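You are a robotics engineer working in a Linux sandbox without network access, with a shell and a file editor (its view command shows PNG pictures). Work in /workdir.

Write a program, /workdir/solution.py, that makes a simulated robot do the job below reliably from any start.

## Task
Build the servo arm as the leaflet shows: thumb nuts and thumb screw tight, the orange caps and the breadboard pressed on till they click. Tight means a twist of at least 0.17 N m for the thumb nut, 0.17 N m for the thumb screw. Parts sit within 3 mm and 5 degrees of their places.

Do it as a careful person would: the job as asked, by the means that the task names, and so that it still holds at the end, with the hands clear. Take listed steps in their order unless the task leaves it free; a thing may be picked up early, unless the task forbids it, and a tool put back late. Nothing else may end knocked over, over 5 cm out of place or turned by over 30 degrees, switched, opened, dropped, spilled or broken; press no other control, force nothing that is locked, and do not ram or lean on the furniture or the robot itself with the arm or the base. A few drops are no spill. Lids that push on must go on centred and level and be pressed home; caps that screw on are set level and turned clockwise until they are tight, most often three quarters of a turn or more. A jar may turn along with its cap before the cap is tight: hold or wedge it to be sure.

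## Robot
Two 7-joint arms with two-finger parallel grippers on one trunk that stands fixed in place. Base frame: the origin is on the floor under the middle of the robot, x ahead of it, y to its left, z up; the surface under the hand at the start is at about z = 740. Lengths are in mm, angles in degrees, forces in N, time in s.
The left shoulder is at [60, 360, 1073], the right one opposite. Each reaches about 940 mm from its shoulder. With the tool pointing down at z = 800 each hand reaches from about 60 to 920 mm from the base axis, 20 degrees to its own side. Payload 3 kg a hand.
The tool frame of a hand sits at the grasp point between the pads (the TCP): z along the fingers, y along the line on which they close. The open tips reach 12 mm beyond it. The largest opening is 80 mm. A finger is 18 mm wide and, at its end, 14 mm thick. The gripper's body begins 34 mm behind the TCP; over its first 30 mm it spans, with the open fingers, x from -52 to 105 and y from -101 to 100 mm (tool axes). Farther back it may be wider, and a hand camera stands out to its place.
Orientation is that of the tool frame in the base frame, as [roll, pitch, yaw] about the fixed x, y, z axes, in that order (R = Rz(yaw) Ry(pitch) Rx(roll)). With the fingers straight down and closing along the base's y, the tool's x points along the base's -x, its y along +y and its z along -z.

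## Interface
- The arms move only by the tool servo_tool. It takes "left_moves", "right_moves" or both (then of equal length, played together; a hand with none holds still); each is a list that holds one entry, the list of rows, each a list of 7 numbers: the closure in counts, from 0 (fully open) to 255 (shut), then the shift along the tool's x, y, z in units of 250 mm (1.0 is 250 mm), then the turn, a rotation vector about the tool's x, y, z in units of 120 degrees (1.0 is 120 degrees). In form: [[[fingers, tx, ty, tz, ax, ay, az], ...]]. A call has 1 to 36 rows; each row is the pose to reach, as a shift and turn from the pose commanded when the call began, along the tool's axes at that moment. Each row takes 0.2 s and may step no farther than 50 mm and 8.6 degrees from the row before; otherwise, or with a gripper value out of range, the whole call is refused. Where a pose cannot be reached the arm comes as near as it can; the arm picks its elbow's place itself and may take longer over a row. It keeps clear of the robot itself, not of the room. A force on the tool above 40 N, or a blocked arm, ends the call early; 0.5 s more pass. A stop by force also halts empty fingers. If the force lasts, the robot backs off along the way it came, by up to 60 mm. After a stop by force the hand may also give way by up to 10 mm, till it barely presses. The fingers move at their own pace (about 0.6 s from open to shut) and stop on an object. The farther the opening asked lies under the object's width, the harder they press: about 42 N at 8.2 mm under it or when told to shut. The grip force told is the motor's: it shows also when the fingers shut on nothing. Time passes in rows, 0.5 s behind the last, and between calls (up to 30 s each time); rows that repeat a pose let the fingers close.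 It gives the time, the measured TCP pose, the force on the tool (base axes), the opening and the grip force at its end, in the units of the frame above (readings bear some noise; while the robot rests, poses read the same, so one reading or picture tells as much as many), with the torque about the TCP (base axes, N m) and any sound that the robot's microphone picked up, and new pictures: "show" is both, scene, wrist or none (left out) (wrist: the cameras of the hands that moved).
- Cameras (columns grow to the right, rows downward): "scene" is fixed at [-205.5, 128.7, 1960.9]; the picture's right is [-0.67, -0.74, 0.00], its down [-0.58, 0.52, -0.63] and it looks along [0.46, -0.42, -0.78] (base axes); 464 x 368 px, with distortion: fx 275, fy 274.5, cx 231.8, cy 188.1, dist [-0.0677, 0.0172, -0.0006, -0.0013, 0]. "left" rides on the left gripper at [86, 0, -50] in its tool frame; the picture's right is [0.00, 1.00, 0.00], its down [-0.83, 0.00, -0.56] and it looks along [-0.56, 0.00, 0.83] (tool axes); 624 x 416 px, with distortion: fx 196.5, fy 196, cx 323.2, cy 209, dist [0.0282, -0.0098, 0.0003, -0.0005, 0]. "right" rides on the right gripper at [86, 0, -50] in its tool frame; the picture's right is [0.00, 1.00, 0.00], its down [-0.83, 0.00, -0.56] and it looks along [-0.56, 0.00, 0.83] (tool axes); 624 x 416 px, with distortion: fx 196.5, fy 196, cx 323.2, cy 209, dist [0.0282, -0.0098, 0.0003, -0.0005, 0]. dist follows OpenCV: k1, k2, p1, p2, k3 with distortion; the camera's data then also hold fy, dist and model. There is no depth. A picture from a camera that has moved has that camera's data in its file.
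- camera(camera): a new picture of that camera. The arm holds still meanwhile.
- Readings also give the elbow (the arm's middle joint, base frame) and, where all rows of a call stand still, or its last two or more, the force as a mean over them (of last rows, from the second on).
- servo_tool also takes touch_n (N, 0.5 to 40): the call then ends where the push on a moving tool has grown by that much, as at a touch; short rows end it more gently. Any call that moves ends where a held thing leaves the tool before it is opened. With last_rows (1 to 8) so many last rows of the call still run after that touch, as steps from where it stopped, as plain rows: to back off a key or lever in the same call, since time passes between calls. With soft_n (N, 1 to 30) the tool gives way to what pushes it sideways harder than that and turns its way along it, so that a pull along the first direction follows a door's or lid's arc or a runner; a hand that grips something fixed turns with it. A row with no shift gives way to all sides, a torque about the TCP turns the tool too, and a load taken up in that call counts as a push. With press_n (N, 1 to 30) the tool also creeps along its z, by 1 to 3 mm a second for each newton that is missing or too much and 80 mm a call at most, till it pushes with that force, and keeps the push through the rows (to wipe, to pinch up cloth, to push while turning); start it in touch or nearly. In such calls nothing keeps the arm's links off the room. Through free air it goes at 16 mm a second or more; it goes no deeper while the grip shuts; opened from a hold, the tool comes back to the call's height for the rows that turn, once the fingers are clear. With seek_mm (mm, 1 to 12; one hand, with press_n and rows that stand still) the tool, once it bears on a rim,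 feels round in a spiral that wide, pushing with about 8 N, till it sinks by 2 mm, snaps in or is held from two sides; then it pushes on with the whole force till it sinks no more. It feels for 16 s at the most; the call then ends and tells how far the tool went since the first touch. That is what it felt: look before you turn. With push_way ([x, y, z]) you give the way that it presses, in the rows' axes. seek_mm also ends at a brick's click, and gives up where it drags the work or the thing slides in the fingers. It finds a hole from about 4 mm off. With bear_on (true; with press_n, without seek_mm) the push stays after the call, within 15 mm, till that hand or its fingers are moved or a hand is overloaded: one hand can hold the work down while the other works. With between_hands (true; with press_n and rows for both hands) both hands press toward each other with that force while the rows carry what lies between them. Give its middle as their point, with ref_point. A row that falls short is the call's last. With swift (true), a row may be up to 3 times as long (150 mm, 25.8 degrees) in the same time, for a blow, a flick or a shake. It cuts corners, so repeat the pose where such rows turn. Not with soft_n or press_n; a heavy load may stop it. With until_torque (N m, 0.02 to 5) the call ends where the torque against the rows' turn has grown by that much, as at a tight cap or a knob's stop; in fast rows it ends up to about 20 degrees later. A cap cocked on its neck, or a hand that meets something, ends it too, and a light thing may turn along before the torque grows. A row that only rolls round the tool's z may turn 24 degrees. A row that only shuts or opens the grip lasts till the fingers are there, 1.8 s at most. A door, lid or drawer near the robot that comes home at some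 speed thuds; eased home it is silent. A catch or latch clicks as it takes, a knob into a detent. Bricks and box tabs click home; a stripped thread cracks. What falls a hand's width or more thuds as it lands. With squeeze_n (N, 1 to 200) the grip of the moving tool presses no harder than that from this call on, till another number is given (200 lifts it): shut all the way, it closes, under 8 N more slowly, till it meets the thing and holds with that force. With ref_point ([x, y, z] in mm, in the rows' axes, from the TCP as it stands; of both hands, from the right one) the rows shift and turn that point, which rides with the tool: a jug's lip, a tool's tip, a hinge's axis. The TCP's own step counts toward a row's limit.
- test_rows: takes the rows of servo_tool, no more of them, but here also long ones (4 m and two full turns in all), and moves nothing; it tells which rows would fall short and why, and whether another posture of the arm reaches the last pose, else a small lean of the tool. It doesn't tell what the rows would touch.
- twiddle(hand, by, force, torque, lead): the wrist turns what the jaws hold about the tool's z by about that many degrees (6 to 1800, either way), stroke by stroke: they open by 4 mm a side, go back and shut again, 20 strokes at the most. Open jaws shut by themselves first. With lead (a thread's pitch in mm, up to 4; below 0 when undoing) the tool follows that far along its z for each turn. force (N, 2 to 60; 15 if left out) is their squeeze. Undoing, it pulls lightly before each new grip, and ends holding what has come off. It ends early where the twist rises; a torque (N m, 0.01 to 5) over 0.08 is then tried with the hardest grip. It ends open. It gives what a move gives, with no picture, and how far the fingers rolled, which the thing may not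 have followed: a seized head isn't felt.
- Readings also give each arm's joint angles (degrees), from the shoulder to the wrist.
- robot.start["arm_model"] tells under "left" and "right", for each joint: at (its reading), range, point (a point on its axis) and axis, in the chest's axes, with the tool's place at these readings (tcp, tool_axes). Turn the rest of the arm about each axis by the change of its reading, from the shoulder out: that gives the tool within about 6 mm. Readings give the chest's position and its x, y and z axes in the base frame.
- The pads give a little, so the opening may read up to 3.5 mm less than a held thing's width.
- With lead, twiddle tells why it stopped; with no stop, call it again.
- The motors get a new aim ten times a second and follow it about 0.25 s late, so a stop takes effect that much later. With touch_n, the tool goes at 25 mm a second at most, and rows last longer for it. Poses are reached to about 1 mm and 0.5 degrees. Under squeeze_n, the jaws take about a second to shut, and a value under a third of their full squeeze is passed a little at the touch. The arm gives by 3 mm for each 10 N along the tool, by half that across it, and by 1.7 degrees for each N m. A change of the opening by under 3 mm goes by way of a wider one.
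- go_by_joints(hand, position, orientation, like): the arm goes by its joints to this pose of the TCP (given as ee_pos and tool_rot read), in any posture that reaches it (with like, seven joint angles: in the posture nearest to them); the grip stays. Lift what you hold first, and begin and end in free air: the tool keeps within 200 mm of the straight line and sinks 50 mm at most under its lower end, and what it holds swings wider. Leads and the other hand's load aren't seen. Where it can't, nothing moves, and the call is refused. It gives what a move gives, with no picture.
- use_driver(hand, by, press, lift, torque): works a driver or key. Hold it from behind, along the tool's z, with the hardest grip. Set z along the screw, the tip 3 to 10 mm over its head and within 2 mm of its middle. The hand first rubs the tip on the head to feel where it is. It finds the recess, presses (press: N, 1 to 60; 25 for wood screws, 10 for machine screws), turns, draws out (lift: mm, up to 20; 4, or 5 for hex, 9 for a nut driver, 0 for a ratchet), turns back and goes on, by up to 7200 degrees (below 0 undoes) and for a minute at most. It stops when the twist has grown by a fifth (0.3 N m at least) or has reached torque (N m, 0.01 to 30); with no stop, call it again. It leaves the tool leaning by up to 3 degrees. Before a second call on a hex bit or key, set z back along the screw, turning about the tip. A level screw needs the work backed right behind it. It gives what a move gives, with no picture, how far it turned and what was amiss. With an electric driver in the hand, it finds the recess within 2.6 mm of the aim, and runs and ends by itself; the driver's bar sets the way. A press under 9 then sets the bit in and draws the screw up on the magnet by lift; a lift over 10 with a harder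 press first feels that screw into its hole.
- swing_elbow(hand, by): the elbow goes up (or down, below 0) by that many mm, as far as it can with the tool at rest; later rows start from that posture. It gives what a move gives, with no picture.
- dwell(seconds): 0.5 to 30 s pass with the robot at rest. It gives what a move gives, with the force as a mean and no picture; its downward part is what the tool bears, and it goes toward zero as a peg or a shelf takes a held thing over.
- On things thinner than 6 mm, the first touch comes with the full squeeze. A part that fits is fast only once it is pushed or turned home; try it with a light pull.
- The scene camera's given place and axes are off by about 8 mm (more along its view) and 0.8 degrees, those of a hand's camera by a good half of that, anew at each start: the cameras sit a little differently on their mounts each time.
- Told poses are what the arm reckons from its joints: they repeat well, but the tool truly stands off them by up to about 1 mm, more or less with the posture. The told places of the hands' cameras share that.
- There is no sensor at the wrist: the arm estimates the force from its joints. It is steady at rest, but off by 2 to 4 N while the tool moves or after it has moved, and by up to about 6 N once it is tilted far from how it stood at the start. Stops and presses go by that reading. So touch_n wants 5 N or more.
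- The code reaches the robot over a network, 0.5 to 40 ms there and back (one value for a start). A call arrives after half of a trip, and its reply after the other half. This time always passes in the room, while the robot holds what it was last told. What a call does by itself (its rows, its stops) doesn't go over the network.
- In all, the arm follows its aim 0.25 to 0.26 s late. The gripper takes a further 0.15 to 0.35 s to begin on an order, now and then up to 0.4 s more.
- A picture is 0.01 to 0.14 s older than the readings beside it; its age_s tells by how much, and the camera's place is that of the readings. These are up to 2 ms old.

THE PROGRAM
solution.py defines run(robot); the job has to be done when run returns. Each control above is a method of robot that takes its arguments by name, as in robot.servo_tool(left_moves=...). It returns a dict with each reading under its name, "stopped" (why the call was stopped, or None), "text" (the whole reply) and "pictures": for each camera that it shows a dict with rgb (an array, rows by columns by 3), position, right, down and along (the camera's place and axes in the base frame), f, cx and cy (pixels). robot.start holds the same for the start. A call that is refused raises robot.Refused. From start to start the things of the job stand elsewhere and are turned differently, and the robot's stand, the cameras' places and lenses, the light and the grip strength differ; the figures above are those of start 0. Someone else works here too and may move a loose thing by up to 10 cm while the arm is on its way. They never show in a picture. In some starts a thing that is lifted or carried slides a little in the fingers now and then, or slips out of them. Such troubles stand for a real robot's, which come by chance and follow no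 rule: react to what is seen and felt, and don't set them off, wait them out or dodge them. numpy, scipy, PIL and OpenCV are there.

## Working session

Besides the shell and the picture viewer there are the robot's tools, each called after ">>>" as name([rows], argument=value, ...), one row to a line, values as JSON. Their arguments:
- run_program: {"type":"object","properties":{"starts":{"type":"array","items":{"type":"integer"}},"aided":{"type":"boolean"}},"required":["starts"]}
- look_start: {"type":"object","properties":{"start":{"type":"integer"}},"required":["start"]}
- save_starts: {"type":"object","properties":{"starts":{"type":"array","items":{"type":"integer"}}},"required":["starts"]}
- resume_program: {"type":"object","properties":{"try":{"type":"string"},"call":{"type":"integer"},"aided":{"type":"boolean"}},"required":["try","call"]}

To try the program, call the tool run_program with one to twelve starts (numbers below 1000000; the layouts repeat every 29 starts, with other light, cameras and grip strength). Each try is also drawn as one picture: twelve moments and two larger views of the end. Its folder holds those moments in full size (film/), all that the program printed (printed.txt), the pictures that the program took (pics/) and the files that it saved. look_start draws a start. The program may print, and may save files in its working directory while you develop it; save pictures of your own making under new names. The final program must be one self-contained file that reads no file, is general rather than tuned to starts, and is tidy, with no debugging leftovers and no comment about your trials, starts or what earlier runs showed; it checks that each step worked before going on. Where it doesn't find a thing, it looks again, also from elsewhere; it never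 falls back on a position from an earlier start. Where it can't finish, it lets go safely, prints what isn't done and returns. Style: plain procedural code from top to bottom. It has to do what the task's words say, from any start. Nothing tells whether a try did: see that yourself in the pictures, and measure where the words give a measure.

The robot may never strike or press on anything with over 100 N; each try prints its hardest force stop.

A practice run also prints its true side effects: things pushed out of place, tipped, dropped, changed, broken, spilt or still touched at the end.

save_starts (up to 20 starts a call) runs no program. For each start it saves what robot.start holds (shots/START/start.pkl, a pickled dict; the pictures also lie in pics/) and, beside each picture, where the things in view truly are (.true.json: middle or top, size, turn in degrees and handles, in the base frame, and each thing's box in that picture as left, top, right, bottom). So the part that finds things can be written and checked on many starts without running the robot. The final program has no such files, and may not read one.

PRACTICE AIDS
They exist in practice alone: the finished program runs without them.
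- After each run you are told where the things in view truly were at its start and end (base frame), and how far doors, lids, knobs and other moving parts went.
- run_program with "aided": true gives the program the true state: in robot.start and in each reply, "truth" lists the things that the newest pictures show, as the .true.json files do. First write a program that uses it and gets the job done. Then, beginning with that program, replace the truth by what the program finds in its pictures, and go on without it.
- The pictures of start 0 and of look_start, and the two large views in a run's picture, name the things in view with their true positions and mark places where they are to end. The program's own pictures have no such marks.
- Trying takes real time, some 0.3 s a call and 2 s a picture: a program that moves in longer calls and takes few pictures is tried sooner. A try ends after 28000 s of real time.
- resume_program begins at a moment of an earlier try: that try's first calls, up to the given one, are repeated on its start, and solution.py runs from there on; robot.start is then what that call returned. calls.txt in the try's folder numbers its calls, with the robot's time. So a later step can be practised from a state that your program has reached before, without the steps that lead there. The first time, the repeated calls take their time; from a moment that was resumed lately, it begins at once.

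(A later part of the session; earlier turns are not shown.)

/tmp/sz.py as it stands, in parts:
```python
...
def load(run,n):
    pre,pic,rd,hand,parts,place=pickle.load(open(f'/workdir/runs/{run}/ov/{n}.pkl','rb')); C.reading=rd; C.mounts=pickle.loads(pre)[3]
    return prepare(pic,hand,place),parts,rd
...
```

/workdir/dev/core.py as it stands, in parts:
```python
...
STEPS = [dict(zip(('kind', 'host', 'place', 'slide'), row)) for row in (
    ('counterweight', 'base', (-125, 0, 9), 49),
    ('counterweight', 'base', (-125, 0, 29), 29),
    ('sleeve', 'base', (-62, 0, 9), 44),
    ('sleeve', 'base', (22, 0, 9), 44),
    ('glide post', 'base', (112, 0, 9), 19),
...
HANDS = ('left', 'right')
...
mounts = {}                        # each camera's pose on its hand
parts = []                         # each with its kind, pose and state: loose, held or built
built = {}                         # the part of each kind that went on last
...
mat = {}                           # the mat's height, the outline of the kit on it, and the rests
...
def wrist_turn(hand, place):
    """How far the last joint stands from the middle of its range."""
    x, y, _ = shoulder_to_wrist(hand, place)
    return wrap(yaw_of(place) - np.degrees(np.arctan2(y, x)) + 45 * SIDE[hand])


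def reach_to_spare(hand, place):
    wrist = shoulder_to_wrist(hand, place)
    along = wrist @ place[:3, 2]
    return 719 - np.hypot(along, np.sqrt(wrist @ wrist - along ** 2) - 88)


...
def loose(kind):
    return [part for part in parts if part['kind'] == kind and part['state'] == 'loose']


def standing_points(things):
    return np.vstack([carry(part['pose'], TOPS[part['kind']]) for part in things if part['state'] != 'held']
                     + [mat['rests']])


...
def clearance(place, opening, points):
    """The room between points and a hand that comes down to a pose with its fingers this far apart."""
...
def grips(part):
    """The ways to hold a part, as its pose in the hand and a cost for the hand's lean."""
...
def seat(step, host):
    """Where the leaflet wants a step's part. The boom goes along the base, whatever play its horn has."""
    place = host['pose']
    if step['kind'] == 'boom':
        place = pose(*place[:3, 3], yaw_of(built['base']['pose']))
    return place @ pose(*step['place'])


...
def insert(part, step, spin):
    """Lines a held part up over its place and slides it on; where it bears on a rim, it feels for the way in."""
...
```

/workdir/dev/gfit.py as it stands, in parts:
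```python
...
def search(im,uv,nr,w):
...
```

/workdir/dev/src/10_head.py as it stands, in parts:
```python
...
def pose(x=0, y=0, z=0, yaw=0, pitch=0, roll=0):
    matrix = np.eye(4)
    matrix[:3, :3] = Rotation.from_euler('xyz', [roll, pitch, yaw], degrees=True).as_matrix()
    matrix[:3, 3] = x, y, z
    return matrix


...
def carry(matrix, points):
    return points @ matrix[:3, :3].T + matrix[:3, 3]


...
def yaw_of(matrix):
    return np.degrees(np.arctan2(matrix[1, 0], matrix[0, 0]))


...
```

View /workdir/view/leaf2.png

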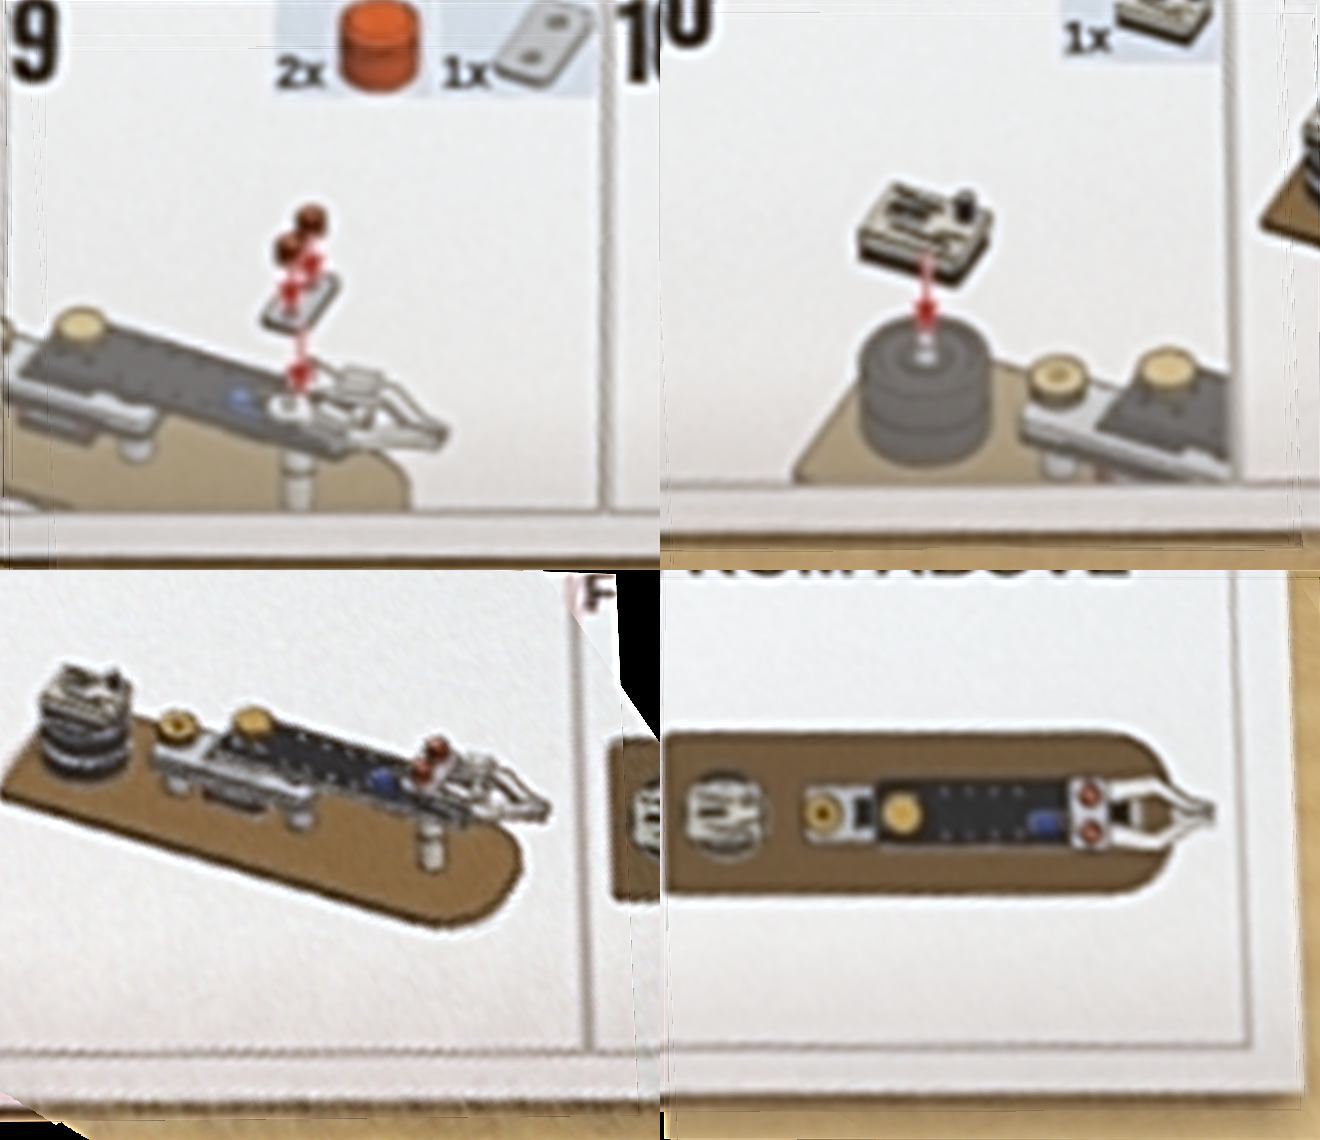

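```bash
cd /workdir/dev; cat plantest.py; sed -n 17,32p ../runs/023_start3/log.txt | cut -c1-400; cat > /tmp/d3.py <<'EOF'
import sys; sys.path.insert(0,'/workdir/dev')
from dv import *
tag,n,p,b,m,mo,cl,extra=pickle.load(open('/workdir/dev/ckpt/023_start3_171.pkl','rb'))
C.parts[:]=p; C.built.update(b); C.mat.update(m); C.mounts.update(mo[0])
for q in p: print(q['kind'],q['state'],q['pose'][:3,3].round(0),round(yaw_of(q['pose'])))
part=loose('mount')[0]; goal=seat(STEPS[5],b['base']); pts=standing_points([o for o in p if o is not part])
print('far',m['kit'][...,0].max()+75)
for hand in HANDS:
  for grip,c in grips(part):
    t=part['pose']@inv(grip)
    s=f"{hand} c{c:.1f} take sp{reach_to_spare(hand,t):.0f} w{wrist_turn(hand,t):.0f} cl{clearance(t,44,pts):.0f} |"
    for sp in (0,180):
        g=goal@pose(yaw=sp)@inv(grip); far=carry(g, np.array([(-118, 0, 40), (0, 110, 40), (0, -110, 40)]))[:, 0].max()
        s+=f" give sp{reach_to_spare(hand,g):.1f} w{wrist_turn(hand,g):.0f} cl{clearance(g,44,pts):.0f} far{far:.0f} |"
    print(s)
EOF
python /tmp/d3.py
```

```text
import sys,time; sys.path.insert(0,'/workdir/dev')
from dv import *
def show(tag,part,ch):
    if not ch: print(tag,part['kind'],'NONE'); return
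    c,h,g,goal=ch; pts=standing_points([o for o in C.parts if o is not part]); o=[]
    for pl in (part['pose']@inv(g),goal@inv(g)): o.append(f"({pl[0,3]:.0f},{pl[1,3]:.0f}) yaw {yaw_of(pl):.0f} spare {reach_to_spare(h,pl):.0f} room {clearance(pl,opening_for(part),pts):.1f}")
    print(f"{tag} {part['kind']:18s}{c:5.1f} {h:5s} lean {np.degrees(np.arcsin(-inv(g)[2,0])):.0f}",' -> '.join(o),f'{time.time()-t0:.1f}s')
for s in map(int,sys.argv[1:]):
    p,b,m,mo=pickle.load(open(f'/tmp/sv{s}.pkl','rb')); C.parts[:]=p; C.built.clear(); C.built.update(b); C.mat.update(m); base=b['base']
    x,y,z=carry(inv(base['pose']),standing_points([q for q in p if q is not base])).T
    room=(-y-52)[(abs(x)<170)&(y<0)].min(); by=min(base['pose'][0,3]-766,room-3,30); t0=time.time()
    goal=base['pose']@pose(y=-by); show(f'room {room:.1f}',base,best_carry(base,goal)); base['pose']=goal
    for k,step in enumerate(STEPS):
        if step['kind']=='boom':
            for n in range(k+1,len(STEPS)):
                com=outlook(STEPS[k:n+1])
                for part in [q for q in p if q['kind']==STEPS[n]['kind'] and q['state']=='loose']:
                    t0=time.time(); ch=best_carry(part,com[-1]['pose'],points=standing_points([o for o in p if o is not part]+com[:-1]))
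                    if not ch or ch[0]>12:
                        print('   hard',part['kind'],ch and ch[0]); ch=best_stopover(part,com[-1]['pose'],com[:-1]); show('   aside',part,ch)
                        if ch: part['pose']=ch[3]
        for tr in range(2):
            t0=time.time(); g=seat(step,C.built[step['host']])
            ch,part=min(((best_carry(q,g),q) for q in p if q['kind']==step['kind'] and q['state']=='loose'),key=lambda o:o[0][0] if o[0] else np.inf)
            if ch: break
            ch=best_stopover(part,g); show('   relay',part,ch)
            if ch: part['pose']=ch[3]
        show(k,part,ch); part.update(pose=g,state='built'); C.built[part['kind']]=part
=== survey call 28 t 40 real 117
  SURVEY T-base[0.1 0.5 -1.0]-0 T-boom[-0.2 0.6 -0.7]-0 T-clamp[-0.4 -0.1 -1.0]-0 T-mount[0.3 -0.1 -0.5]-0 T-count[0.2 0.4 -0.5]0 T-count[0.0 0.7 -0.5]0 T-pan s[0.1 -0.1 -1.0]-0 T-right[0.8 1.0 -1.0]-1 T-left [0.1 0.8 -1.0]-0 T-cover[-0.3 -0.4 -1.0]-1 T-horn[0.1 -0.0 -0.5]-0 T-claw [0.2 0.2 -0.8]-0 T-thumb[4.5 56.4 -1.0]0 T-thumb[0.3 0.3 -1.0]0 T-glide[0.4 0.8 -0.5]0 T-sleev[0.1 0.1 -0.9]0 T-sleev
  29 move      r n2 [794.0 -32.5 836.7] y30 e[-0.2 0.2 -0.3] 0.2 F[-1.0 0.1 0.8] Tz0.06 w80.2/0.1 t71 21.9s 
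  LOOK 30 dz-0.16 mat747.9 SUB base 0.82 d[0.9 0.5 -0.1]; T-base[0.7 -0.4 -1.1]-0 2.5s
  31 move      r n5 [794.6 -33.4 813.6] y30 e[0.4 0.0 0.4] 0.3 F[-1.6 -1.1 1.6] Tz0.08 w14.4/0.1 t74 1.6s 
  32 move      r n6 [794.6 -33.4 788.6] y30 e[-0.7 -0.1 -0.0] 0.3 F[-1.7 0.4 1.1] Tz0.11 w14.4/0.0 t75 1.6s {'touch_n': 10}
  33 move      r n2 [794.6 -33.4 785.6] y30 e[0.6 0.0 0.2] 0.3 F[-1.6 -1.6 1.1] Tz0.28 w14.4/0.1 t76 1.0s 
  34 pick      r n1 [794.7 -33.4 785.7] y30 e[0.4 0.1 -0.4] 0.5 F[0.6 0.4 0.8] Tz0.13 w14.4/0.0 t77 1.2s 
  35 pick      r n1 [794.7 -33.4 785.5] y30 e[0.4 0.2 0.3] 0.3 F[-1.1 -0.3 1.7] Tz-0.01 w14.4/0.1 t78 0.7s 
  36 pick      r n1 [794.7 -33.3 785.7] y30 e[-0.7 0.5 0.0] 0.1 F[-1.0 -0.4 2.1] Tz0.17 w14.4/0.0 t79 1.3s 
  37 pick      r n1 [794.4 -33.2 785.7] y30 e[0.0 -0.7 0.0] 0.1 F[-0.2 0.0 1.7] Tz0.07 w14.4/0.0 t80 0.9s 
  38 pick      r n4 [794.4 -33.9 785.7] y30 e[-0.2 0.3 -0.1] 0.0 F[-1.8 1.3 0.9] Tz0.11 w5.3/40.2 t81 2.7s 
  39 move      r n4 [772.5 -42.1 785.8] y30 e[0.1 -0.3 -0.2] 0.1 F[-0.5 1.0 1.9] Tz-0.08 w5.3/40.0 t82 3.6s 
  40 let_go    r n3 [772.6 -42.4 785.6] y30 e[0.0 0.0 0.0] 0.0 F[-0.9 0.7 1.3] Tz-0.05 w14.4/0.0 t84 2.0s 
  41 move      r n6 [772.6 -42.4 825.6] y30 e[0.1 0.4 -1.0] 0.0 F[-0.2 -1.1 1.6] Tz0.08 w14.4/0.1 t86 1.5s 
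  LOOK 42 dz0.08 mat748.0 SUB base 0.77 d[0.4 0.1 -1.2]; T-base[0.0 -0.3 -0.9]-0 2.0s
base built [773. -20. 748.] -91
boom loose [624. -29. 756.] -90
clamp loose [694. -66. 756.] 90
mount loose [694.  75. 756.] 90
counterweight built [777. 105. 777.] -91
counterweight built [775. 105. 757.] -91
breadboard loose [630. 276. 748.] -82
pan servo loose [695. 189. 748.] -98
right claw finger loose [ 770. -256.  748.] -90
left claw finger loose [ 832. -256.  748.] -90
cover loose [ 698. -289.  756.] 90
horn loose [ 623. -169.  748.] 19
claw servo loose [ 690. -170.  748.] -80
thumb screw loose [ 623. -231.  750.] 0
thumb nut loose [627. 161. 748.] 0
thumb nut loose [623. 105. 748.] 0
glide post built [ 770. -132.  757.] -91
cap loose [ 691. -229.  748.] 0
cap loose [ 623. -286.  748.] 0
sleeve built [773. -42. 757.] -91
sleeve built [775.  42. 757.] -91
far 955.3612
left c0.0 take sp104 w159 cl-3 | give sp4.4 w-20 cl25 far883 | give sp4.4 w160 cl22 far883 |
left c1.7 take sp97 w160 cl0 | give sp11.5 w-21 cl17 far883 | give sp-3.2 w161 cl11 far883 |
left c1.7 take sp111 w158 cl-4 | give sp-3.2 w-19 cl24 far883 | give sp11.5 w159 cl24 far883 |
left c3.3 take sp89 w162 cl-2 | give sp18.0 w-22 cl8 far883 | give sp-11.3 w163 cl3 far883 |
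left c3.3 take sp116 w156 cl-6 | give sp-11.3 w-17 cl22 far883 | give sp18.0 w158 cl22 far883 |
left c0.0 take sp104 w-21 cl-3 | give sp4.4 w160 cl22 far883 | give sp4.4 w-20 cl25 far883 |
left c1.7 take sp111 w-22 cl-4 | give sp-3.2 w161 cl11 far883 | give sp11.5 w-21 cl17 far883 |
left c1.7 take sp97 w-20 cl0 | give sp11.5 w159 cl24 far883 | give sp-3.2 w-19 cl24 far883 |
left c3.3 take sp116 w-24 cl-6 | give sp-11.3 w163 cl3 far883 | give sp18.0 w-22 cl8 far883 |
left c3.3 take sp89 w-18 cl-2 | give sp18.0 w158 cl22 far883 | give sp-11.3 w-17 cl22 far883 |
right c0.0 take sp31 w10 cl-3 | give sp4.6 w-163 cl25 far883 | give sp4.6 w17 cl22 far883 |
right c1.7 take sp41 w11 cl0 | give sp-3.8 w-164 cl17 far883 | give sp12.5 w18 cl11 far883 |
right c1.7 take sp22 w9 cl-4 | give sp12.5 w-162 cl24 far883 | give sp-3.8 w16 cl24 far883 |
right c3.3 take sp49 w12 cl-2 | give sp-12.7 w-165 cl8 far883 | give sp19.7 w19 cl3 far883 |
right c3.3 take sp11 w8 cl-6 | give sp19.7 w-161 cl22 far883 | give sp-12.7 w15 cl22 far883 |
right c0.0 take sp31 w-170 cl-3 | give sp4.6 w17 cl22 far883 | give sp4.6 w-163 cl25 far883 |
right c1.7 take sp22 w-171 cl-4 | give sp12.5 w18 cl11 far883 | give sp-3.8 w-164 cl17 far883 |
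right c1.7 take sp41 w-169 cl0 | give sp-3.8 w16 cl24 far883 | give sp12.5 w-162 cl24 far883 |
right c3.3 take sp11 w-172 cl-6 | give sp19.7 w19 cl3 far883 | give sp-12.7 w-165 cl8 far883 |
right c3.3 take sp49 w-168 cl-2 | give sp-12.7 w15 cl22 far883 | give sp19.7 w-161 cl22 far883 |
```

```bash
cd /workdir/dev; cat >> /tmp/d3.py <<'EOF'
grip=next(grips(part))[0]; t=part['pose']@inv(grip)
c=np.array([clearance(t,44,q[None]) for q in pts]); k=np.argsort(c)[:5]; print(pts[k],c[k]); print(t,part['pose'],b['base']['pose'],m['height'])
EOF
python /tmp/d3.py | tail -20
```

```text
right c0.0 take sp31 w-170 cl-3 | give sp4.6 w17 cl22 far883 | give sp4.6 w-163 cl25 far883 |
right c1.7 take sp22 w-171 cl-4 | give sp12.5 w18 cl11 far883 | give sp-3.8 w-164 cl17 far883 |
right c1.7 take sp41 w-169 cl0 | give sp-3.8 w16 cl24 far883 | give sp12.5 w-162 cl24 far883 |
right c3.3 take sp11 w-172 cl-6 | give sp19.7 w19 cl3 far883 | give sp-12.7 w-165 cl8 far883 |
right c3.3 take sp49 w-168 cl-2 | give sp-12.7 w15 cl22 far883 | give sp19.7 w-161 cl22 far883 |
[[779.53 103.15 806.26]
 [777.35 101.07 806.26]
 [772.27 103.33 806.26]
 [774.34 101.15 806.26]
 [779.89 101.71 805.26]] [-2.56 -2.56 -2.56 -2.56 -1.56]
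[[  0.01  -1.    -0.   694.15]
 [  1.     0.01   0.    74.67]
 [ -0.    -0.     1.   769.71]
 [  0.     0.     0.     1.  ]] [[  0.01  -1.    -0.   694.15]
 [  1.     0.01   0.    74.67]
 [ -0.    -0.     1.   756.11]
 [  0.     0.     0.     1.  ]] [[ -0.03   1.    -0.   772.75]
 [ -1.    -0.03   0.   -20.22]
 [  0.     0.     1.   748.26]
 [  0.     0.     0.     1.  ]] 748.1059842982146
```

```bash
cd /workdir/runs/023_start2; grep -n "SEARCH" log.txt; n=$(grep -n "SEARCH" log.txt | head -1 | cut -d: -f1); sed -n $((n-14)),$((n+2))p log.txt | cut -c1-420; grep -n "FOUND" log.txt | cut -c1-300; for s in 1 2 3 4; do echo == $s; grep -h -o "HELD [a-z ]* [0-9.]* d\[[^]]*\] r\[[^]]*\]" ../023_start$s/log.txt | awk '{print}' | python3 -c "
import sys,re
for l in sys.stdin:
    v=[float(x) for x in re.findall(r'-?\d+\.\d+',l)]
    if max(map(abs,v[1:4]))>1.2 or max(map(abs,v[4:]))>2: print(l.strip())
"; done; ls /workdir/shots | tr '\n' ' '; ls /tmp/sv*
```

```text
200:  SEARCH mount 209 missing ['mount']
  196 move      r n5 [769.2 -132.0 939.3] y45 e[-0.1 -0.4 -0.1] 0.0 F[-0.3 -0.1 1.8] Tz-0.05 w24.2/0.0 t320 1.9s 
  197 move      r n9 [560.0 -430.0 939.3] y0 e[-0.4 0.8 0.2] 0.2 F[1.9 0.5 1.7] Tz-0.09 w24.2/0.0 t323 2.1s 
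  198 move      l n12 [691.0 58.1 900.6] y-90 e[-0.6 -0.2 -1.6] 0.3 F[-0.3 1.1 -0.5] Tz0.07 w80.0/0.1 t326 2.1s 
  199 move      l n4 [691.0 58.1 821.6] y-90 e[0.7 0.4 -0.1] 0.1 F[1.6 0.6 -0.2] Tz0.10 w80.0/0.1 t327 1.1s 
  LOOK 200 dz0.26 mat749.5 base:68; SUB mount 0.78 d[0.8 -0.5 -0.1]; count:81; count:55; sleev:80; T-mount[0.5 0.9 1.0]-0 1.9s
  201 move      l n5 [691.5 58.9 799.9] y-90 e[-0.4 -0.2 0.2] 0.2 F[2.4 1.0 -0.5] Tz0.20 w44.1/0.1 t329 1.4s 
  202 move      l n6 [691.5 58.9 774.9] y-90 e[0.9 0.2 0.0] 0.4 F[-0.5 1.4 -0.1] Tz0.04 w44.1/0.1 t331 1.5s {'touch_n': 10}
  203 move      l n2 [691.5 58.9 771.9] y-90 e[-0.4 -0.0 -0.3] 0.4 F[1.3 0.8 0.7] Tz0.13 w44.1/0.0 t332 1.4s 
  204 pick      l n1 [691.4 58.9 771.8] y-91 e[-0.3 -0.1 -0.0] 0.3 F[1.1 0.6 0.0] Tz0.10 w44.1/0.0 t333 0.9s 
  205 pick      l n1 [691.4 58.9 771.9] y-91 e[0.9 0.2 -0.5] 0.4 F[0.9 1.3 -0.5] Tz0.01 w44.1/0.0 t334 0.8s 
  206 pick      l n1 [691.8 59.0 771.7] y-90 e[0.3 -0.1 0.4] 0.4 F[-0.1 1.7 -0.3] Tz0.01 w44.1/0.0 t334 0.8s 
  207 pick      l n1 [691.7 58.9 772.0] y-90 e[-1.0 -0.2 0.1] 0.3 F[-0.7 1.3 -0.6] Tz0.07 w44.1/0.0 t335 0.6s 
  208 pick      l n4 [690.7 58.7 772.1] y-90 e[0.1 -0.1 0.1] 0.4 F[1.1 0.3 -0.2] Tz-0.05 w34.7/37.2 t337 2.5s 
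    ! 209 servo_tool stopped in row 4 (left hand): the held thing left the tool; the commanded pose is now the measured one
  SEARCH mount 209 missing ['mount']
=== presearch call 209 t 339 real 494
  210 move      l n12 [670.0 250.0 879.5] y0 e[0.2 0.8 -0.4] 0.4 F[0.8 1.4 -1.2] Tz0.05 w79.6/0.0 t342 2.4s 
216:  FOUND [('mount', '[691.2 58.1 757.5]', 89, ['T-mount[0.2 1.1 1.0]0'])] missing []
== 1
HELD right claw finger 0.70 d[-0.0 -0.2 1.3] r[-0.3 -0.0 0.3]
HELD cap 0.67 d[2.9 0.0 -0.3] r[0.1 -9.6 0.0]
HELD cap 0.52 d[5.5 -0.0 -1.5] r[-0.0 -17.4 0.0]
HELD cap 0.61 d[-2.4 0.0 1.5] r[0.1 6.8 0.0]
== 2
HELD cap 0.73 d[5.3 0.0 -2.0] r[0.0 -17.4 0.0]
HELD cap 0.65 d[5.2 0.0 -2.2] r[0.1 -17.5 0.0]
== 3
HELD sleeve 0.78 d[-0.1 0.0 1.5] r[0.0 0.4 -0.0]
== 4
HELD cap 0.56 d[5.5 0.0 -1.5] r[0.1 -18.5 0.0]
HELD cap 0.70 d[-2.7 -0.0 1.3] r[0.0 8.0 0.0]
HELD cap 0.66 d[5.4 0.0 -2.3] r[0.0 -18.3 0.0]
HELD cap 0.68 d[1.2 0.0 -0.2] r[0.1 -3.7 0.0]
0 1 10 11 12 13 14 15 16 17 18 19 2 20 21 22 23 24 25 26 27 28 29 3 30 4 5 6 7 8 9 /tmp/sv0.pkl
/tmp/sv12.pkl
/tmp/sv17.pkl
/tmp/sv22.pkl
/tmp/sv24.pkl
/tmp/sv27.pkl
/tmp/sv3.pkl
/tmp/sv7.pkl
```

```bash
cd /workdir/runs; for r in 023_start1 023_start2 023_start4 016_start0 015_start0 014_start0; do echo == $r; grep -A14 "SUB mount" $r/log.txt | grep -E "SUB mount|pick .*n4|HELD mount" | cut -c1-200; done; cat 023_start2/calls.txt | sed -n 205,212p | cut -c1-300; cat 023_start2/printed.txt | head -20 | cut -c1-400
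```

```text
== 023_start1
  LOOK 169 dz-0.03 mat748.0 base:74; SUB mount 0.76 d[-0.2 0.2 -0.2]; count:64; count:77; sleev:69; sleev:81; T-mount[-0.8 -0.7 -0.5]-0 2.0s
  173 pick      r n4 [690.5 55.3 771.0] y90 e[0.0 0.0 -0.1] 0.1 F[-2.1 -1.0 -0.4] Tz-0.02 w34.7/33.9 t268 1.7s 
  LOOK 176 dz0.14 mat748.1 SUB base 0.91 d[0.5 0.2 0.0]; HELD mount 0.74 d[0.2 -0.1 -0.0] r[-0.0 -0.2 0.2]; sleev:63; T-base[-0.9 -0.8 -0.7]-0; T-mount[-0.3 0.1 -1.4]-0 2.2s
  LOOK 178 dz0.21 mat748.3 SUB base 0.91 d[-1.0 -0.2 -0.1]; HELD mount 0.69 d[0.2 -0.0 0.0] r[-0.1 -0.2 -0.1]; count:68; sleev:51; T-base[-1.1 0.2 -0.5]-0; T-mount[-0.8 0.5 -0.5]-0 2.2s
  LOOK 184 dz-0.27 mat748.1 SUB base 0.89 d[0.2 0.2 0.0]; SUB mount 0.77 d[0.2 0.6 0.3]; count:63; count:64; T-base[-1.0 -0.1 -0.7]-0; T-mount[-0.4 -0.0 -0.2]0 2.1s
  196 pick      l n4 [689.8 169.9 788.2] y-98 e[0.0 0.0 0.1] 0.1 F[1.7 1.2 -0.4] Tz-0.06 w19.2/34.0 t301 1.7s 
== 023_start2
  LOOK 200 dz0.26 mat749.5 base:68; SUB mount 0.78 d[0.8 -0.5 -0.1]; count:81; count:55; sleev:80; T-mount[0.5 0.9 1.0]-0 1.9s
  208 pick      l n4 [690.7 58.7 772.1] y-90 e[0.1 -0.1 0.1] 0.4 F[1.1 0.3 -0.2] Tz-0.05 w34.7/37.2 t337 2.5s 
  LOOK 240 dz0.02 mat749.6 base:68; count:79; count:57; sleev:81; SUB mount 0.71 d[0.8 -0.1 -0.0]; T-mount[0.4 1.9 1.1]0 1.8s
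  245 pick      l n4 [691.3 58.8 771.5] y-91 e[0.1 0.0 0.1] 0.1 F[0.5 0.8 0.1] Tz0.09 w34.7/36.9 t397 2.4s 
  LOOK 248 dz0.03 mat749.6 SUB base 0.91 d[0.3 -0.4 -0.2]; count:69; sleev:49; HELD mount 0.81 d[0.5 -0.1 0.1] r[-0.2 -0.3 0.1]; T-base[0.4 1.6 0.4]-1; T-mount[0.7 0.6 0.7]-0 tilt1 2.2s
  LOOK 250 dz0.42 mat750.0 SUB base 0.93 d[-0.1 0.0 0.0]; count:71; sleev:56; HELD mount 0.82 d[0.2 0.0 -0.1] r[0.0 -0.0 -0.0]; T-base[0.4 1.7 0.8]-1; T-mount[0.6 0.8 0.6]0 2.0s
  LOOK 259 dz-0.30 mat749.7 SUB base 0.85 d[-0.2 0.0 -0.0]; count:70; SUB mount 0.80 d[-0.3 0.3 -0.3]; T-base[0.4 1.9 0.5]-1; T-mount[0.9 1.0 0.9]0 2.1s
  270 pick      l n4 [690.4 174.5 788.6] y-98 e[-0.1 0.1 0.0] 0.5 F[-0.2 1.2 0.2] Tz-0.01 w19.1/36.8 t425 1.8s 
== 023_start4
  LOOK 168 dz-0.05 mat749.2 base:74; SUB mount 0.84 d[-0.0 -0.7 -0.1]; count:64; count:74; sleev:80; sleev:66; T-mount[-0.3 -0.0 0.7]0 2.1s
  172 pick      r n4 [687.4 65.9 771.0] y90 e[0.0 0.0 0.1] 0.1 F[1.3 -1.3 0.3] Tz0.00 w35.0/30.9 t274 2.6s 
  LOOK 175 dz0.10 mat749.3 SUB base 0.93 d[0.6 -0.4 -0.1]; HELD mount 0.82 d[0.2 -0.1 -0.0] r[-0.0 -0.1 0.1]; sleev:64; T-base[0.2 -0.2 -0.0]0; T-mount[-0.6 0.5 0.2]0 2.4s
  LOOK 177 dz0.03 mat749.3 SUB base 0.93 d[0.3 0.2 0.0]; HELD mount 0.79 d[0.1 -0.0 0.0] r[-0.1 -0.1 -0.1]; count:70; sleev:69; T-base[0.3 -0.5 -0.0]0; T-mount[-0.1 -0.1 -0.2]0 2.2s
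  LOOK 187 dz0.03 mat749.3 SUB base 0.89 d[-0.2 -0.1 -0.1]; SUB mount 0.78 d[-0.0 -0.2 0.0]; count:69; count:61; T-base[0.2 -0.4 0.0]-0; T-mount[-0.5 0.5 0.5]0 1.8s
  196 pick      l n4 [686.4 181.2 788.0] y-98 e[-0.1 0.0 0.0] 0.1 F[-0.9 1.1 0.9] Tz0.01 w19.2/31.4 t308 1.7s 
== 016_start0
  LOOK 175 dz0.15 mat749.4 base:77; SUB mount 0.79 d[-0.5 -0.8 -0.1]; count:88; count:75; sleev:84; T-mount[-0.0 0.2 0.9]-0 2.3s
  179 pick      l n4 [690.3 60.2 772.3] y-90 e[0.1 -0.1 0.0] 0.3 F[0.0 -0.4 -0.4] Tz-0.02 w34.8/41.9 t282 1.7s 
  LOOK 182 dz0.01 mat749.4 SUB base 0.95 d[-0.0 -0.3 -0.1]; HELD mount 0.89 d[0.3 0.0 -0.1] r[0.1 -0.1 0.0]; count:87; sleev:72; T-base[-0.3 0.3 -0.1]0; T-mount[0.4 0.7 0.5]0 2.0s
  LOOK 184 dz0.03 mat749.4 SUB base 0.97 d[0.0 0.1 0.0]; HELD mount 0.81 d[0.2 0.0 -0.1] r[0.0 0.0 -0.0]; count:90; sleev:73; T-base[-0.2 0.3 -0.0]0; T-mount[-0.1 -0.2 -0.2]-0 2.0s
== 015_start0
== 014_start0
  LOOK 269 dz0.29 mat749.1 base:44; SUB mount 0.83 d[-0.6 -1.2 -0.3]; count:24; count:15; ?pan s:8; sleev:57; T-mount[1.8 -0.1 0.6]-0 1.5s
  273 pick      l n4 [691.7 59.7 771.5] y-90 e[0.0 -0.1 0.0] 0.0 F[-1.5 1.0 -0.7] Tz0.08 w34.8/42.1 t360 2.4s 
  LOOK 276 dz-0.22 mat748.8 SUB base 0.95 d[1.2 0.9 -0.6]; HELD mount 0.83 d[0.3 -0.1 0.3] r[0.0 -0.0 0.0]; count:87; sleev:77; T-base[1.6 -0.5 0.1]0; T-mount[2.0 -0.1 -0.4]-0 tilt1 1.6s
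  LOOK 278 dz-0.24 mat748.6 SUB base 0.97 d[-0.3 -0.0 -0.0]; HELD mount 0.84 d[0.1 0.0 0.0] r[0.0 -0.0 -0.0]; count:92; sleev:79; T-base[1.6 -0.2 -0.2]0; T-mount[2.1 -0.6 -0.7]0 tilt1 1.4s
  LOOK 282 dz-0.03 mat748.6 SUB base 0.96 d[0.3 0.1 0.0]; HELD mount 0.84 d[0.1 0.0 -0.0] r[0.0 -0.0 -0.0]; count:89; sleev:81; T-base[1.7 -0.4 -0.2]0; T-mount[2.2 -1.0 -0.6]0 1.5s
205 333.5 s servo_tool
206 334.2 s servo_tool
207 334.9 s servo_tool
208 336.6 s servo_tool
209 338.9 s servo_tool
210 341.8 s servo_tool
211 342.5 s servo_tool
212 343.9 s servo_tool
Traceback (most recent call last):
  File "/workdir/dev/hs.py", line 98, in steps
    K[0]=k; C.carry_out(STEPS[k]); ckpt(STEPS[k]['kind'],k=k+1); rel()
            ~~~~~~~~~~~^^^^^^^^^^
  File "/workdir/dev/core.py", line 1175, in carry_out
    if try_step(step):
       ~~~~~~~~^^^^^^
  File "/workdir/dev/core.py", line 1162, in try_step
    raise Trouble('cannot seat the ' + kind)
core.Trouble: cannot seat the cap
```

```bash
cd /workdir/runs; a=$(grep -n "=== boom" 023_start4/log.txt | cut -d: -f1); b=$(grep -n "=== thumb screw" 023_start4/log.txt | cut -d: -f1); sed -n $((a+14)),${b}p 023_start4/log.txt | cut -c1-200; for s in 1 2 4; do echo; echo == $s; grep -E "until_torque|torque|=== (thumb|clamp|boom)" 023_start$s/log.txt | sed -E 's/ +/ /g' | python3 -c "
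import sys,re
o=[]
for l in sys.stdin:
    if l.startswith('==='): print(' '.join(o)); o=[]; print(l[:30].strip())
    elif l.lstrip().startswith('!'): o.append('STOP'+(re.search(r'row (\d+)',l).group(1)))
    else:
        m=re.search(r' n(\d+) .*\] ([\d.]+) F.*Tz(\S+)',l); o.append(f'[n{m[1]} left{m[2]} T{m[3]}]')
"; done
```

```text
  456 move      r n6 [618.9 -238.9 889.8] y60 e[-0.2 0.2 0.1] 0.0 F[1.2 -2.8 0.3] Tz-0.06 w23.8/30.9 t716 3.2s 
  457 move      r n17 [768.5 -10.4 889.8] y-168 e[0.0 -0.5 -0.1] 0.3 F[1.5 -1.9 -0.4] Tz0.14 w23.8/31.1 t720 5.4s 
  458 move      r n1 [768.5 -10.4 880.3] y-168 e[-0.5 0.4 0.8] 0.2 F[-1.0 -2.8 0.6] Tz-0.02 w23.8/30.5 t721 0.9s 
  LOOK 459 dz0.12 mat749.2 SUB base 0.80 d[0.5 -0.9 -0.0]; boom:73; clamp:64; mount:53; count:77; count:62; pan s:48; horn:84; HELD thumb screw 0.48 d[0.1 -0.1 0.2] r[-0.2 0.0 0.0]; thumb:77; T-base[-
  460 move      r n3 [768.0 -11.0 858.4] y-167 e[0.4 0.5 0.3] 0.2 F[1.8 -0.2 -0.4] Tz0.08 w23.8/31.2 t724 1.8s 
  LOOK 461 dz0.02 mat749.2 SUB base 0.75 d[-0.4 0.0 0.1]; boom:76; clamp:64; mount:59; count:79; count:68; pan s:45; horn:78; HELD thumb screw 0.52 d[-0.0 0.0 0.0] r[-0.0 0.1 0.0]; thumb:77; glide:69;
  462 move      r n2 [768.1 -10.7 852.4] y-167 e[-0.5 -0.8 -0.3] 0.3 F[2.1 -2.1 1.0] Tz0.20 w23.8/31.3 t726 1.6s 
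  463 insert    r n1 [767.9 -11.0 852.3] y-167 e[0.6 0.3 -0.3] 0.5 F[2.0 -0.3 -1.8] Tz0.02 w23.8/30.8 t726 1.0s 
  464 insert    r n1 [768.2 -10.7 852.3] y-167 e[0.3 -0.3 -0.2] 0.4 F[0.5 -0.7 -1.3] Tz0.15 w23.8/30.9 t727 1.0s 
  465 insert    r n1 [768.2 -10.8 852.3] y-167 e[-0.6 0.9 0.7] 0.3 F[1.9 -0.3 -0.1] Tz0.06 w23.8/30.5 t728 1.0s 
  466 insert    r n1 [767.9 -10.5 852.6] y-167 e[-0.0 -0.6 -0.8] 0.2 F[2.1 -0.1 1.4] Tz0.12 w23.8/30.7 t729 0.9s 
  467 move      r n4 [767.9 -11.1 847.4] y-167 e[0.2 0.2 0.3] 0.0 F[0.6 -3.3 0.0] Tz0.12 w23.8/31.1 t730 1.6s 
  468 move      r n3 [768.1 -10.9 837.1] y-167 e[-0.2 0.0 1.3] 0.0 F[-0.4 -3.6 1.9] Tz0.08 w23.8/30.6 t731 3.7s {'touch_n': 10}
  469 thread_ca r n16 [767.9 -10.9 837.7] y-47 e[0.3 -0.3 0.2] 0.4 F[1.1 -1.9 2.0] Tz0.10 w23.8/30.7 t735 30.9s 
  470 move      r n3 [768.2 -11.2 842.9] y-48 e[-0.3 -0.1 -4.9] 0.3 F[1.4 -1.9 -6.8] Tz0.15 w23.8/30.4 t736 6.0s 
  471 tighten   r n11 [767.9 -11.3 838.0] y-167 e[0.0 1.1 4.3] 0.5 F[4.1 -2.3 -0.7] Tz0.09 w32.8/0.1 t739 5.9s 
  472 move      r n3 [768.1 -10.7 830.5] y-168 e[0.1 -0.8 -0.6] 0.6 F[0.2 -1.7 -0.3] Tz0.12 w32.8/0.0 t740 1.2s 
  473 tighten   r n1 [768.1 -10.9 830.3] y-168 e[-0.1 -0.1 -0.4] 0.2 F[1.4 -1.9 0.1] Tz0.03 w32.8/0.0 t741 0.6s 
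  474 twist_ris r n11 [768.0 -11.0 829.2] y-48 e[-0.4 -0.0 0.3] 0.2 F[-0.3 -1.9 -1.1] Tz0.07 w24.0/31.0 t745 26.9s {'until_torque': 0.2}
  475 twist_ris r n11 [767.6 -11.0 830.2] y-168 e[0.7 0.3 0.8] 0.6 F[1.5 -2.1 -0.6] Tz0.07 w33.0/0.1 t748 5.8s 
  476 twist_ris r n11 [768.3 -10.7 830.3] y-47 e[-0.6 -0.2 -0.7] 1.0 F[3.2 0.7 -0.4] Tz-0.01 w24.0/30.9 t751 22.3s {'until_torque': 0.2}
  477 twist_ris r n12 [767.7 -10.9 830.3] y-167 e[0.7 -0.1 -0.5] 0.7 F[2.1 -0.9 1.1] Tz0.11 w33.0/0.0 t755 6.7s 
  478 twist_ris r n11 [768.4 -11.0 829.1] y-47 e[-0.5 0.4 0.7] 0.5 F[1.1 -0.1 0.0] Tz0.01 w23.8/31.2 t758 19.5s {'until_torque': 0.2}
  479 twist_ris r n12 [767.9 -10.6 830.5] y-167 e[0.8 -0.1 0.2] 0.5 F[2.6 -0.4 0.2] Tz-0.03 w32.8/0.0 t761 7.4s 
    ! 480 servo_tool stopped in row 2 (right hand): the torque grew by the amount asked; the commanded pose is now the measured one
  480 twist_ris r n11 [768.7 -10.7 830.0] y-46 e[-0.0 0.0 -0.4] 119.8 F[1.6 -2.0 0.6] Tz-0.03 w23.8/31.3 t762 3.9s {'until_torque': 0.2}
  481 twist_ris r n2 [768.7 -10.7 829.6] y-166 e[-0.1 0.1 0.0] 0.3 F[2.5 -0.5 0.0] Tz0.01 w32.8/0.0 t764 4.8s 
  482 twist_ris r n11 [768.6 -10.6 829.5] y153 e[0.4 -0.6 0.2] 0.4 F[-0.2 -2.4 0.1] Tz-0.03 w23.8/31.0 t767 20.0s {'until_torque': 0.27}
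  483 twist_ris r n3 [769.0 -11.2 829.8] y-167 e[-1.0 1.1 -0.0] 0.7 F[2.3 0.2 -0.1] Tz0.08 w32.8/0.1 t769 5.2s 
    ! 484 servo_tool stopped in row 5 (right hand): the torque grew by the amount asked; the commanded pose is now the measured one
  484 twist_ris r n5 [768.0 -10.1 829.8] y178 e[0.7 -0.9 0.2] 0.4 F[3.3 -0.2 -1.3] Tz0.24 w23.5/30.5 t771 13.5s {'until_torque': 0.2}
  485 twist_ris r n2 [768.7 -11.0 830.0] y-166 e[-0.1 0.5 0.5] 0.4 F[1.8 -1.9 0.3] Tz0.03 w32.5/0.1 t772 3.3s 
  486 let_go    r n3 [768.6 -10.5 830.5] y-166 e[0.2 -0.4 -0.1] 0.3 F[1.6 -1.0 0.3] Tz0.10 w32.5/0.1 t773 1.3s 
  487 move      r n6 [768.8 -10.9 870.4] y-166 e[-0.1 -0.2 -0.4] 0.0 F[1.3 0.3 -0.1] Tz0.05 w32.5/0.0 t775 1.8s 
  LOOK 488 dz0.06 mat749.3 SUB base 0.76 d[0.4 0.3 0.1]; boom:76; clamp:64; mount:56; count:78; count:66; pan s:52; SUB thumb screw 0.52 d[0.2 0.5 0.1]; thumb:82; glide:55; T-base[-0.0 0.1 0.0]0 2.3s
=== thumb screw call 488 t 776 real 1491

== 1

=== clamp call 240 t 352 real
[n11 left0.4 T0.08] [n11 left0.9 T0.06] [n11 left0.5 T0.03] [n11 left0.5 T0.06] [n11 left0.9 T0.02] STOP5 [n11 left160.1 T0.20] [n11 left0.6 T0.06] [n5 left0.3 T-0.01] [n11 left0.4 T0.09] [n11 left0.8 T-0.02] STOP8 [n11 left108.1 T0.02] STOP3 [n11 left37.9 T-0.13] STOP4 [n5 left10.9 T0.03]
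=== thumb nut call 291 t 460 r
[n6 left0.9 T-0.24] [n6 left0.4 T-0.15] [n6 left0.4 T-0.22] [n6 left0.1 T0.03] [n6 left0.6 T-0.17] [n6 left0.3 T-0.19] [n6 left0.7 T-0.16] [n6 left0.6 T-0.14] [n6 left0.4 T-0.13] [n6 left0.3 T-0.13] [n6 left1.0 T-0.13] [n6 left0.6 T-0.14] [n6 left0.6 T-0.28] [n6 left0.5 T-0.18] [n6 left0.8 T-0.18] [n6 left0.4 T-0.23] [n6 left0.3 T0.02] STOP5 [n6 left79.0 T-0.10] [n11 left0.4 T0.07] STOP3 [n5 left14.7 T-0.15]
=== thumb nut call 361 t 592 r

=== boom call 426 t 672 real 1
[n11 left0.3 T-0.09] [n11 left0.4 T-0.17] [n11 left0.6 T-0.21] [n11 left0.4 T-0.37] [n11 left0.7 T-0.14] [n11 left0.4 T-0.16] [n11 left0.5 T-0.36] [n11 left0.4 T-0.07] STOP6 [n11 left172.9 T-0.25] STOP11 [n11 left5.2 T-0.33] STOP4 [n5 left12.1 T-0.17]
=== thumb screw call 482 t 783

== 2

=== clamp call 315 t 476 real
[n11 left0.2 T0.13] [n11 left0.5 T0.07] [n11 left0.5 T0.11] [n11 left0.3 T-0.05] [n11 left0.8 T0.08] [n11 left0.6 T-0.01] [n11 left0.5 T0.00] [n11 left0.5 T0.08] STOP4 [n11 left159.0 T0.00] STOP5 [n11 left29.9 T-0.27] STOP3 [n5 left14.5 T-0.24]
=== thumb nut call 363 t 582 r
[n6 left0.3 T-0.04] [n6 left0.7 T0.11] [n6 left0.8 T-0.02] [n6 left0.4 T-0.01] [n6 left0.4 T-0.07] [n6 left0.5 T0.01] [n6 left0.6 T-0.04] [n6 left0.4 T0.02] [n6 left0.6 T-0.10] [n6 left0.3 T-0.04] [n6 left0.5 T-0.13] [n6 left0.7 T-0.03] [n6 left0.6 T-0.01] [n6 left0.7 T-0.01] [n6 left0.5 T-0.11] [n6 left0.7 T-0.09] [n6 left0.7 T-0.02] STOP6 [n6 left0.3 T-0.03] STOP3 [n11 left39.2 T-0.05] STOP3 [n5 left15.7 T-0.08]
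=== thumb nut call 429 t 709 r

=== boom call 497 t 792 real 1
[n11 left0.1 T0.03] [n11 left0.3 T-0.08] [n11 left0.8 T0.06] [n11 left0.5 T-0.10] [n11 left0.6 T-0.06] [n11 left0.9 T-0.03] [n11 left0.6 T-0.02] [n11 left0.8 T0.03] STOP6 [n11 left168.1 T-0.12] STOP4 [n11 left34.0 T-0.04] STOP4 [n5 left13.0 T-0.05]
=== thumb screw call 552 t 897

== 4

=== clamp call 255 t 378 real
[n11 left0.5 T-0.11] [n11 left0.7 T0.08] STOP11 [n11 left0.5 T0.08] [n11 left0.4 T-0.04] [n5 left0.3 T-0.07] [n11 left0.4 T0.06] [n11 left0.5 T-0.16] [n11 left0.5 T-0.02] [n11 left0.5 T-0.06] STOP11 [n11 left26.5 T0.09] STOP4 [n11 left32.7 T-0.04] STOP4 [n5 left10.2 T-0.13]
=== thumb nut call 311 t 491 r
[n6 left0.3 T-0.04] [n6 left0.8 T0.11] [n6 left0.6 T0.02] [n6 left0.5 T-0.02] [n6 left0.5 T0.04] [n6 left0.8 T-0.11] [n6 left0.4 T0.09] [n6 left0.9 T0.16] [n6 left0.6 T-0.15] [n6 left1.1 T-0.08] [n6 left0.5 T0.06] [n6 left0.4 T0.08] [n6 left0.3 T-0.12] [n6 left0.6 T0.04] [n6 left0.5 T0.03] [n6 left0.6 T0.08] STOP6 [n6 left5.4 T0.11] STOP5 [n11 left27.8 T-0.10] STOP5 [n5 left8.0 T-0.13]
=== thumb nut call 375 t 618 r

=== boom call 443 t 700 real 1
[n11 left0.2 T0.07] [n11 left1.0 T-0.01] [n11 left0.5 T0.01] STOP2 [n11 left119.8 T-0.03] [n11 left0.4 T-0.03] STOP5 [n5 left0.4 T0.24]
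=== thumb screw call 488 t 776
```

```bash
cd /workdir/runs; for s in 1 2 4; do echo == $s; grep -B1 "^===" 023_start$s/log.txt | grep -o "SUB [a-z ]* [0-9.]* d\[[^]]*\]" | grep -v base | tr '\n' ';' | sed 's/SUB //g'; echo; done; for s in 1 2 3 4; do grep -o "SUB base [0-9.]*" 023_start$s/log.txt | awk '{print $3}' | sort | head -8 | tr '\n' ' '; echo; done; cat ../dev/relook.py; cat ../dev/fake.py | head -40
```

```text
== 1
counterweight 0.86 d[0.2 -0.3 -0.0];counterweight 0.88 d[0.1 -0.4 -0.0];sleeve 0.78 d[-0.7 -0.3 -0.0];sleeve 0.81 d[-0.1 -0.1 0.0];glide post 0.81 d[0.2 -0.0 0.0];mount 0.77 d[0.2 0.6 0.3];pan servo 0.68 d[0.0 0.2 -0.1];clamp 0.93 d[-0.3 0.0 -0.3];thumb nut 0.91 d[0.3 -0.6 -0.4];thumb nut 0.83 d[-0.4 0.6 0.2];horn 0.64 d[0.5 0.1 -0.1];boom 0.83 d[-0.2 0.1 -0.1];thumb screw 0.50 d[1.4 -4.7 0.4];claw servo 0.33 d[-0.1 -0.2 -0.1];right claw finger 0.30 d[0.2 -0.1 -0.0];left claw finger 0.50 d[0.1 -0.0 -0.1];cover 0.83 d[-0.0 0.1 -0.0];cap 0.22 d[-0.2 0.0 0.3];cap 0.77 d[0.1 -0.4 -0.1];breadboard 0.79 d[-0.1 0.4 -0.1];
== 2
counterweight 0.75 d[0.2 -0.1 0.0];counterweight 0.70 d[0.3 0.1 0.1];sleeve 0.69 d[0.3 0.2 -0.0];sleeve 0.59 d[-0.1 -0.1 0.0];glide post 0.79 d[0.2 0.3 -0.0];mount 0.80 d[-0.3 0.3 -0.3];pan servo 0.50 d[0.2 1.3 -0.3];clamp 0.89 d[0.1 0.4 -0.1];thumb nut 0.87 d[0.3 0.2 -0.3];thumb nut 0.76 d[0.5 -0.0 -0.2];horn 0.62 d[-0.2 -0.2 -0.1];boom 0.84 d[-0.0 -0.0 0.1];thumb screw 0.55 d[1.5 -4.6 0.3];claw servo 0.46 d[-0.0 -0.2 -0.2];right claw finger 0.53 d[-0.1 -0.5 -0.5];left claw finger 0.62 d[0.2 -1.6 -2.6];cover 0.87 d[-0.2 0.5 -0.1];cap 0.69 d[0.3 0.1 0.0];
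== 4
counterweight 0.75 d[0.1 -0.2 0.0];counterweight 0.76 d[0.4 -0.1 -0.0];sleeve 0.82 d[-0.2 0.3 -0.0];sleeve 0.70 d[0.0 0.3 0.0];glide post 0.85 d[0.1 0.0 0.0];mount 0.78 d[-0.0 -0.2 0.0];pan servo 0.59 d[-0.3 1.0 -0.0];clamp 0.89 d[-0.2 0.7 0.3];thumb nut 0.93 d[-0.1 0.2 0.2];thumb nut 0.83 d[0.8 -0.3 -0.2];horn 0.65 d[0.2 0.2 -0.4];boom 0.88 d[0.2 0.1 -0.1];thumb screw 0.52 d[0.2 0.5 0.1];claw servo 0.51 d[0.1 0.1 0.1];right claw finger 0.34 d[0.1 -0.0 0.1];left claw finger 0.47 d[-0.3 -0.3 -0.1];cover 0.83 d[-0.3 -0.2 -0.3];cap 0.72 d[-0.1 0.2 0.1];
0.57 0.65 0.65 0.66 0.66 0.66 0.67 0.69 
0.62 0.67 0.68 0.68 0.69 0.70 0.70 0.70 
0.64 0.65 0.66 0.67 0.68 0.73 0.75 0.76 
0.62 0.68 0.68 0.68 0.69 0.69 0.70 0.70 
"""re-run look offline on saved ov pickles"""
import sys; sys.path.insert(0,'/workdir/dev')
import hs; from hs import *
hs.LOG=sys.stdout
def relook(run,n):
    pre,pic,rd,hand,parts,place=pickle.load(open(f'/workdir/runs/{run}/ov/{n}.pkl','rb'))
    P,B,M,MO,sub=pickle.loads(pre); C.parts[:]=P; C.built.clear(); C.built.update(B); C.mat.update(M); C.mounts.update(MO); C.reading=rd
    LAST[0]=dict(rd,pictures={hand:pic}); NCALL[0]=int(n)
    C.take_picture=lambda h: prepare(pic,h,place)
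    os.chdir('/tmp'); return C.look(hand,*[P[k] for k in sub])
if __name__=='__main__':
    for n in sys.argv[2:]: relook(sys.argv[1],n)
import sys,time; sys.path.insert(0,'/workdir/dev')
from dv import *
from cal import NAMES
class R: pass
def offline_survey(s):
    P,T=load_survey(s); P=[p for p in P if p['tag']!='start']; M=dict(C.mounts)
    d=pickle.load(open(f'/workdir/shots/{s}/start.pkl','rb')); C.robot=R(); C.robot.start=d; C.reading=d; C.parts.clear(); C.built.clear()
    C.photograph_mat=lambda *a:list(P)
    C.survey(); return P,T
if __name__=='__main__':
  cp=C.check_place; log={}
  def chk(kind,*a):
    r=cp(kind,*a); log.setdefault(kind,[]).append(r); return r
  C.check_place=chk
  for s in map(int,sys.argv[1:]):
    t0=time.time(); log.clear(); P,T=offline_survey(s); err=[]
    for t in T:
        k=NAMES[t['name']]; q=min((p for p in C.parts if p['kind']==k),key=lambda p:norm(p['pose'][:2,3]-t['centre'][:2]))
        err.append((norm(q['pose'][:2,3]-t['centre'][:2]),abs(wrap(yaw_of(q['pose'])-t['yaw'],SYMMETRY.get(k,360) or 1e-3))))
    print(s,f'{time.time()-t0:.0f}s mat {C.mat["height"]:.2f}',C.mounts['left'][:3,3],C.mounts['right'][:3,3],np.max(err,0),flush=True)
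    o=[]
    for k,L in log.items():
        tr=lambda pl:any(p['kind']==k and norm(p['pose'][:3,3]-pl[:3,3])<3 and abs(wrap(yaw_of(p['pose'])-yaw_of(pl),SYMMETRY.get(k,360) or 1))<6 for p in C.parts)
        o.append(f"{k[:7]} {max(m for m,pl in L if tr(pl))*100:.0f}/{max([0]+[m for m,pl in L if not tr(pl)])*100:.0f}")
    print('   ',' '.join(o))
    pickle.dump((C.parts,C.built,C.mat,C.mounts),open(f'/tmp/sv{s}.pkl','wb'))
```

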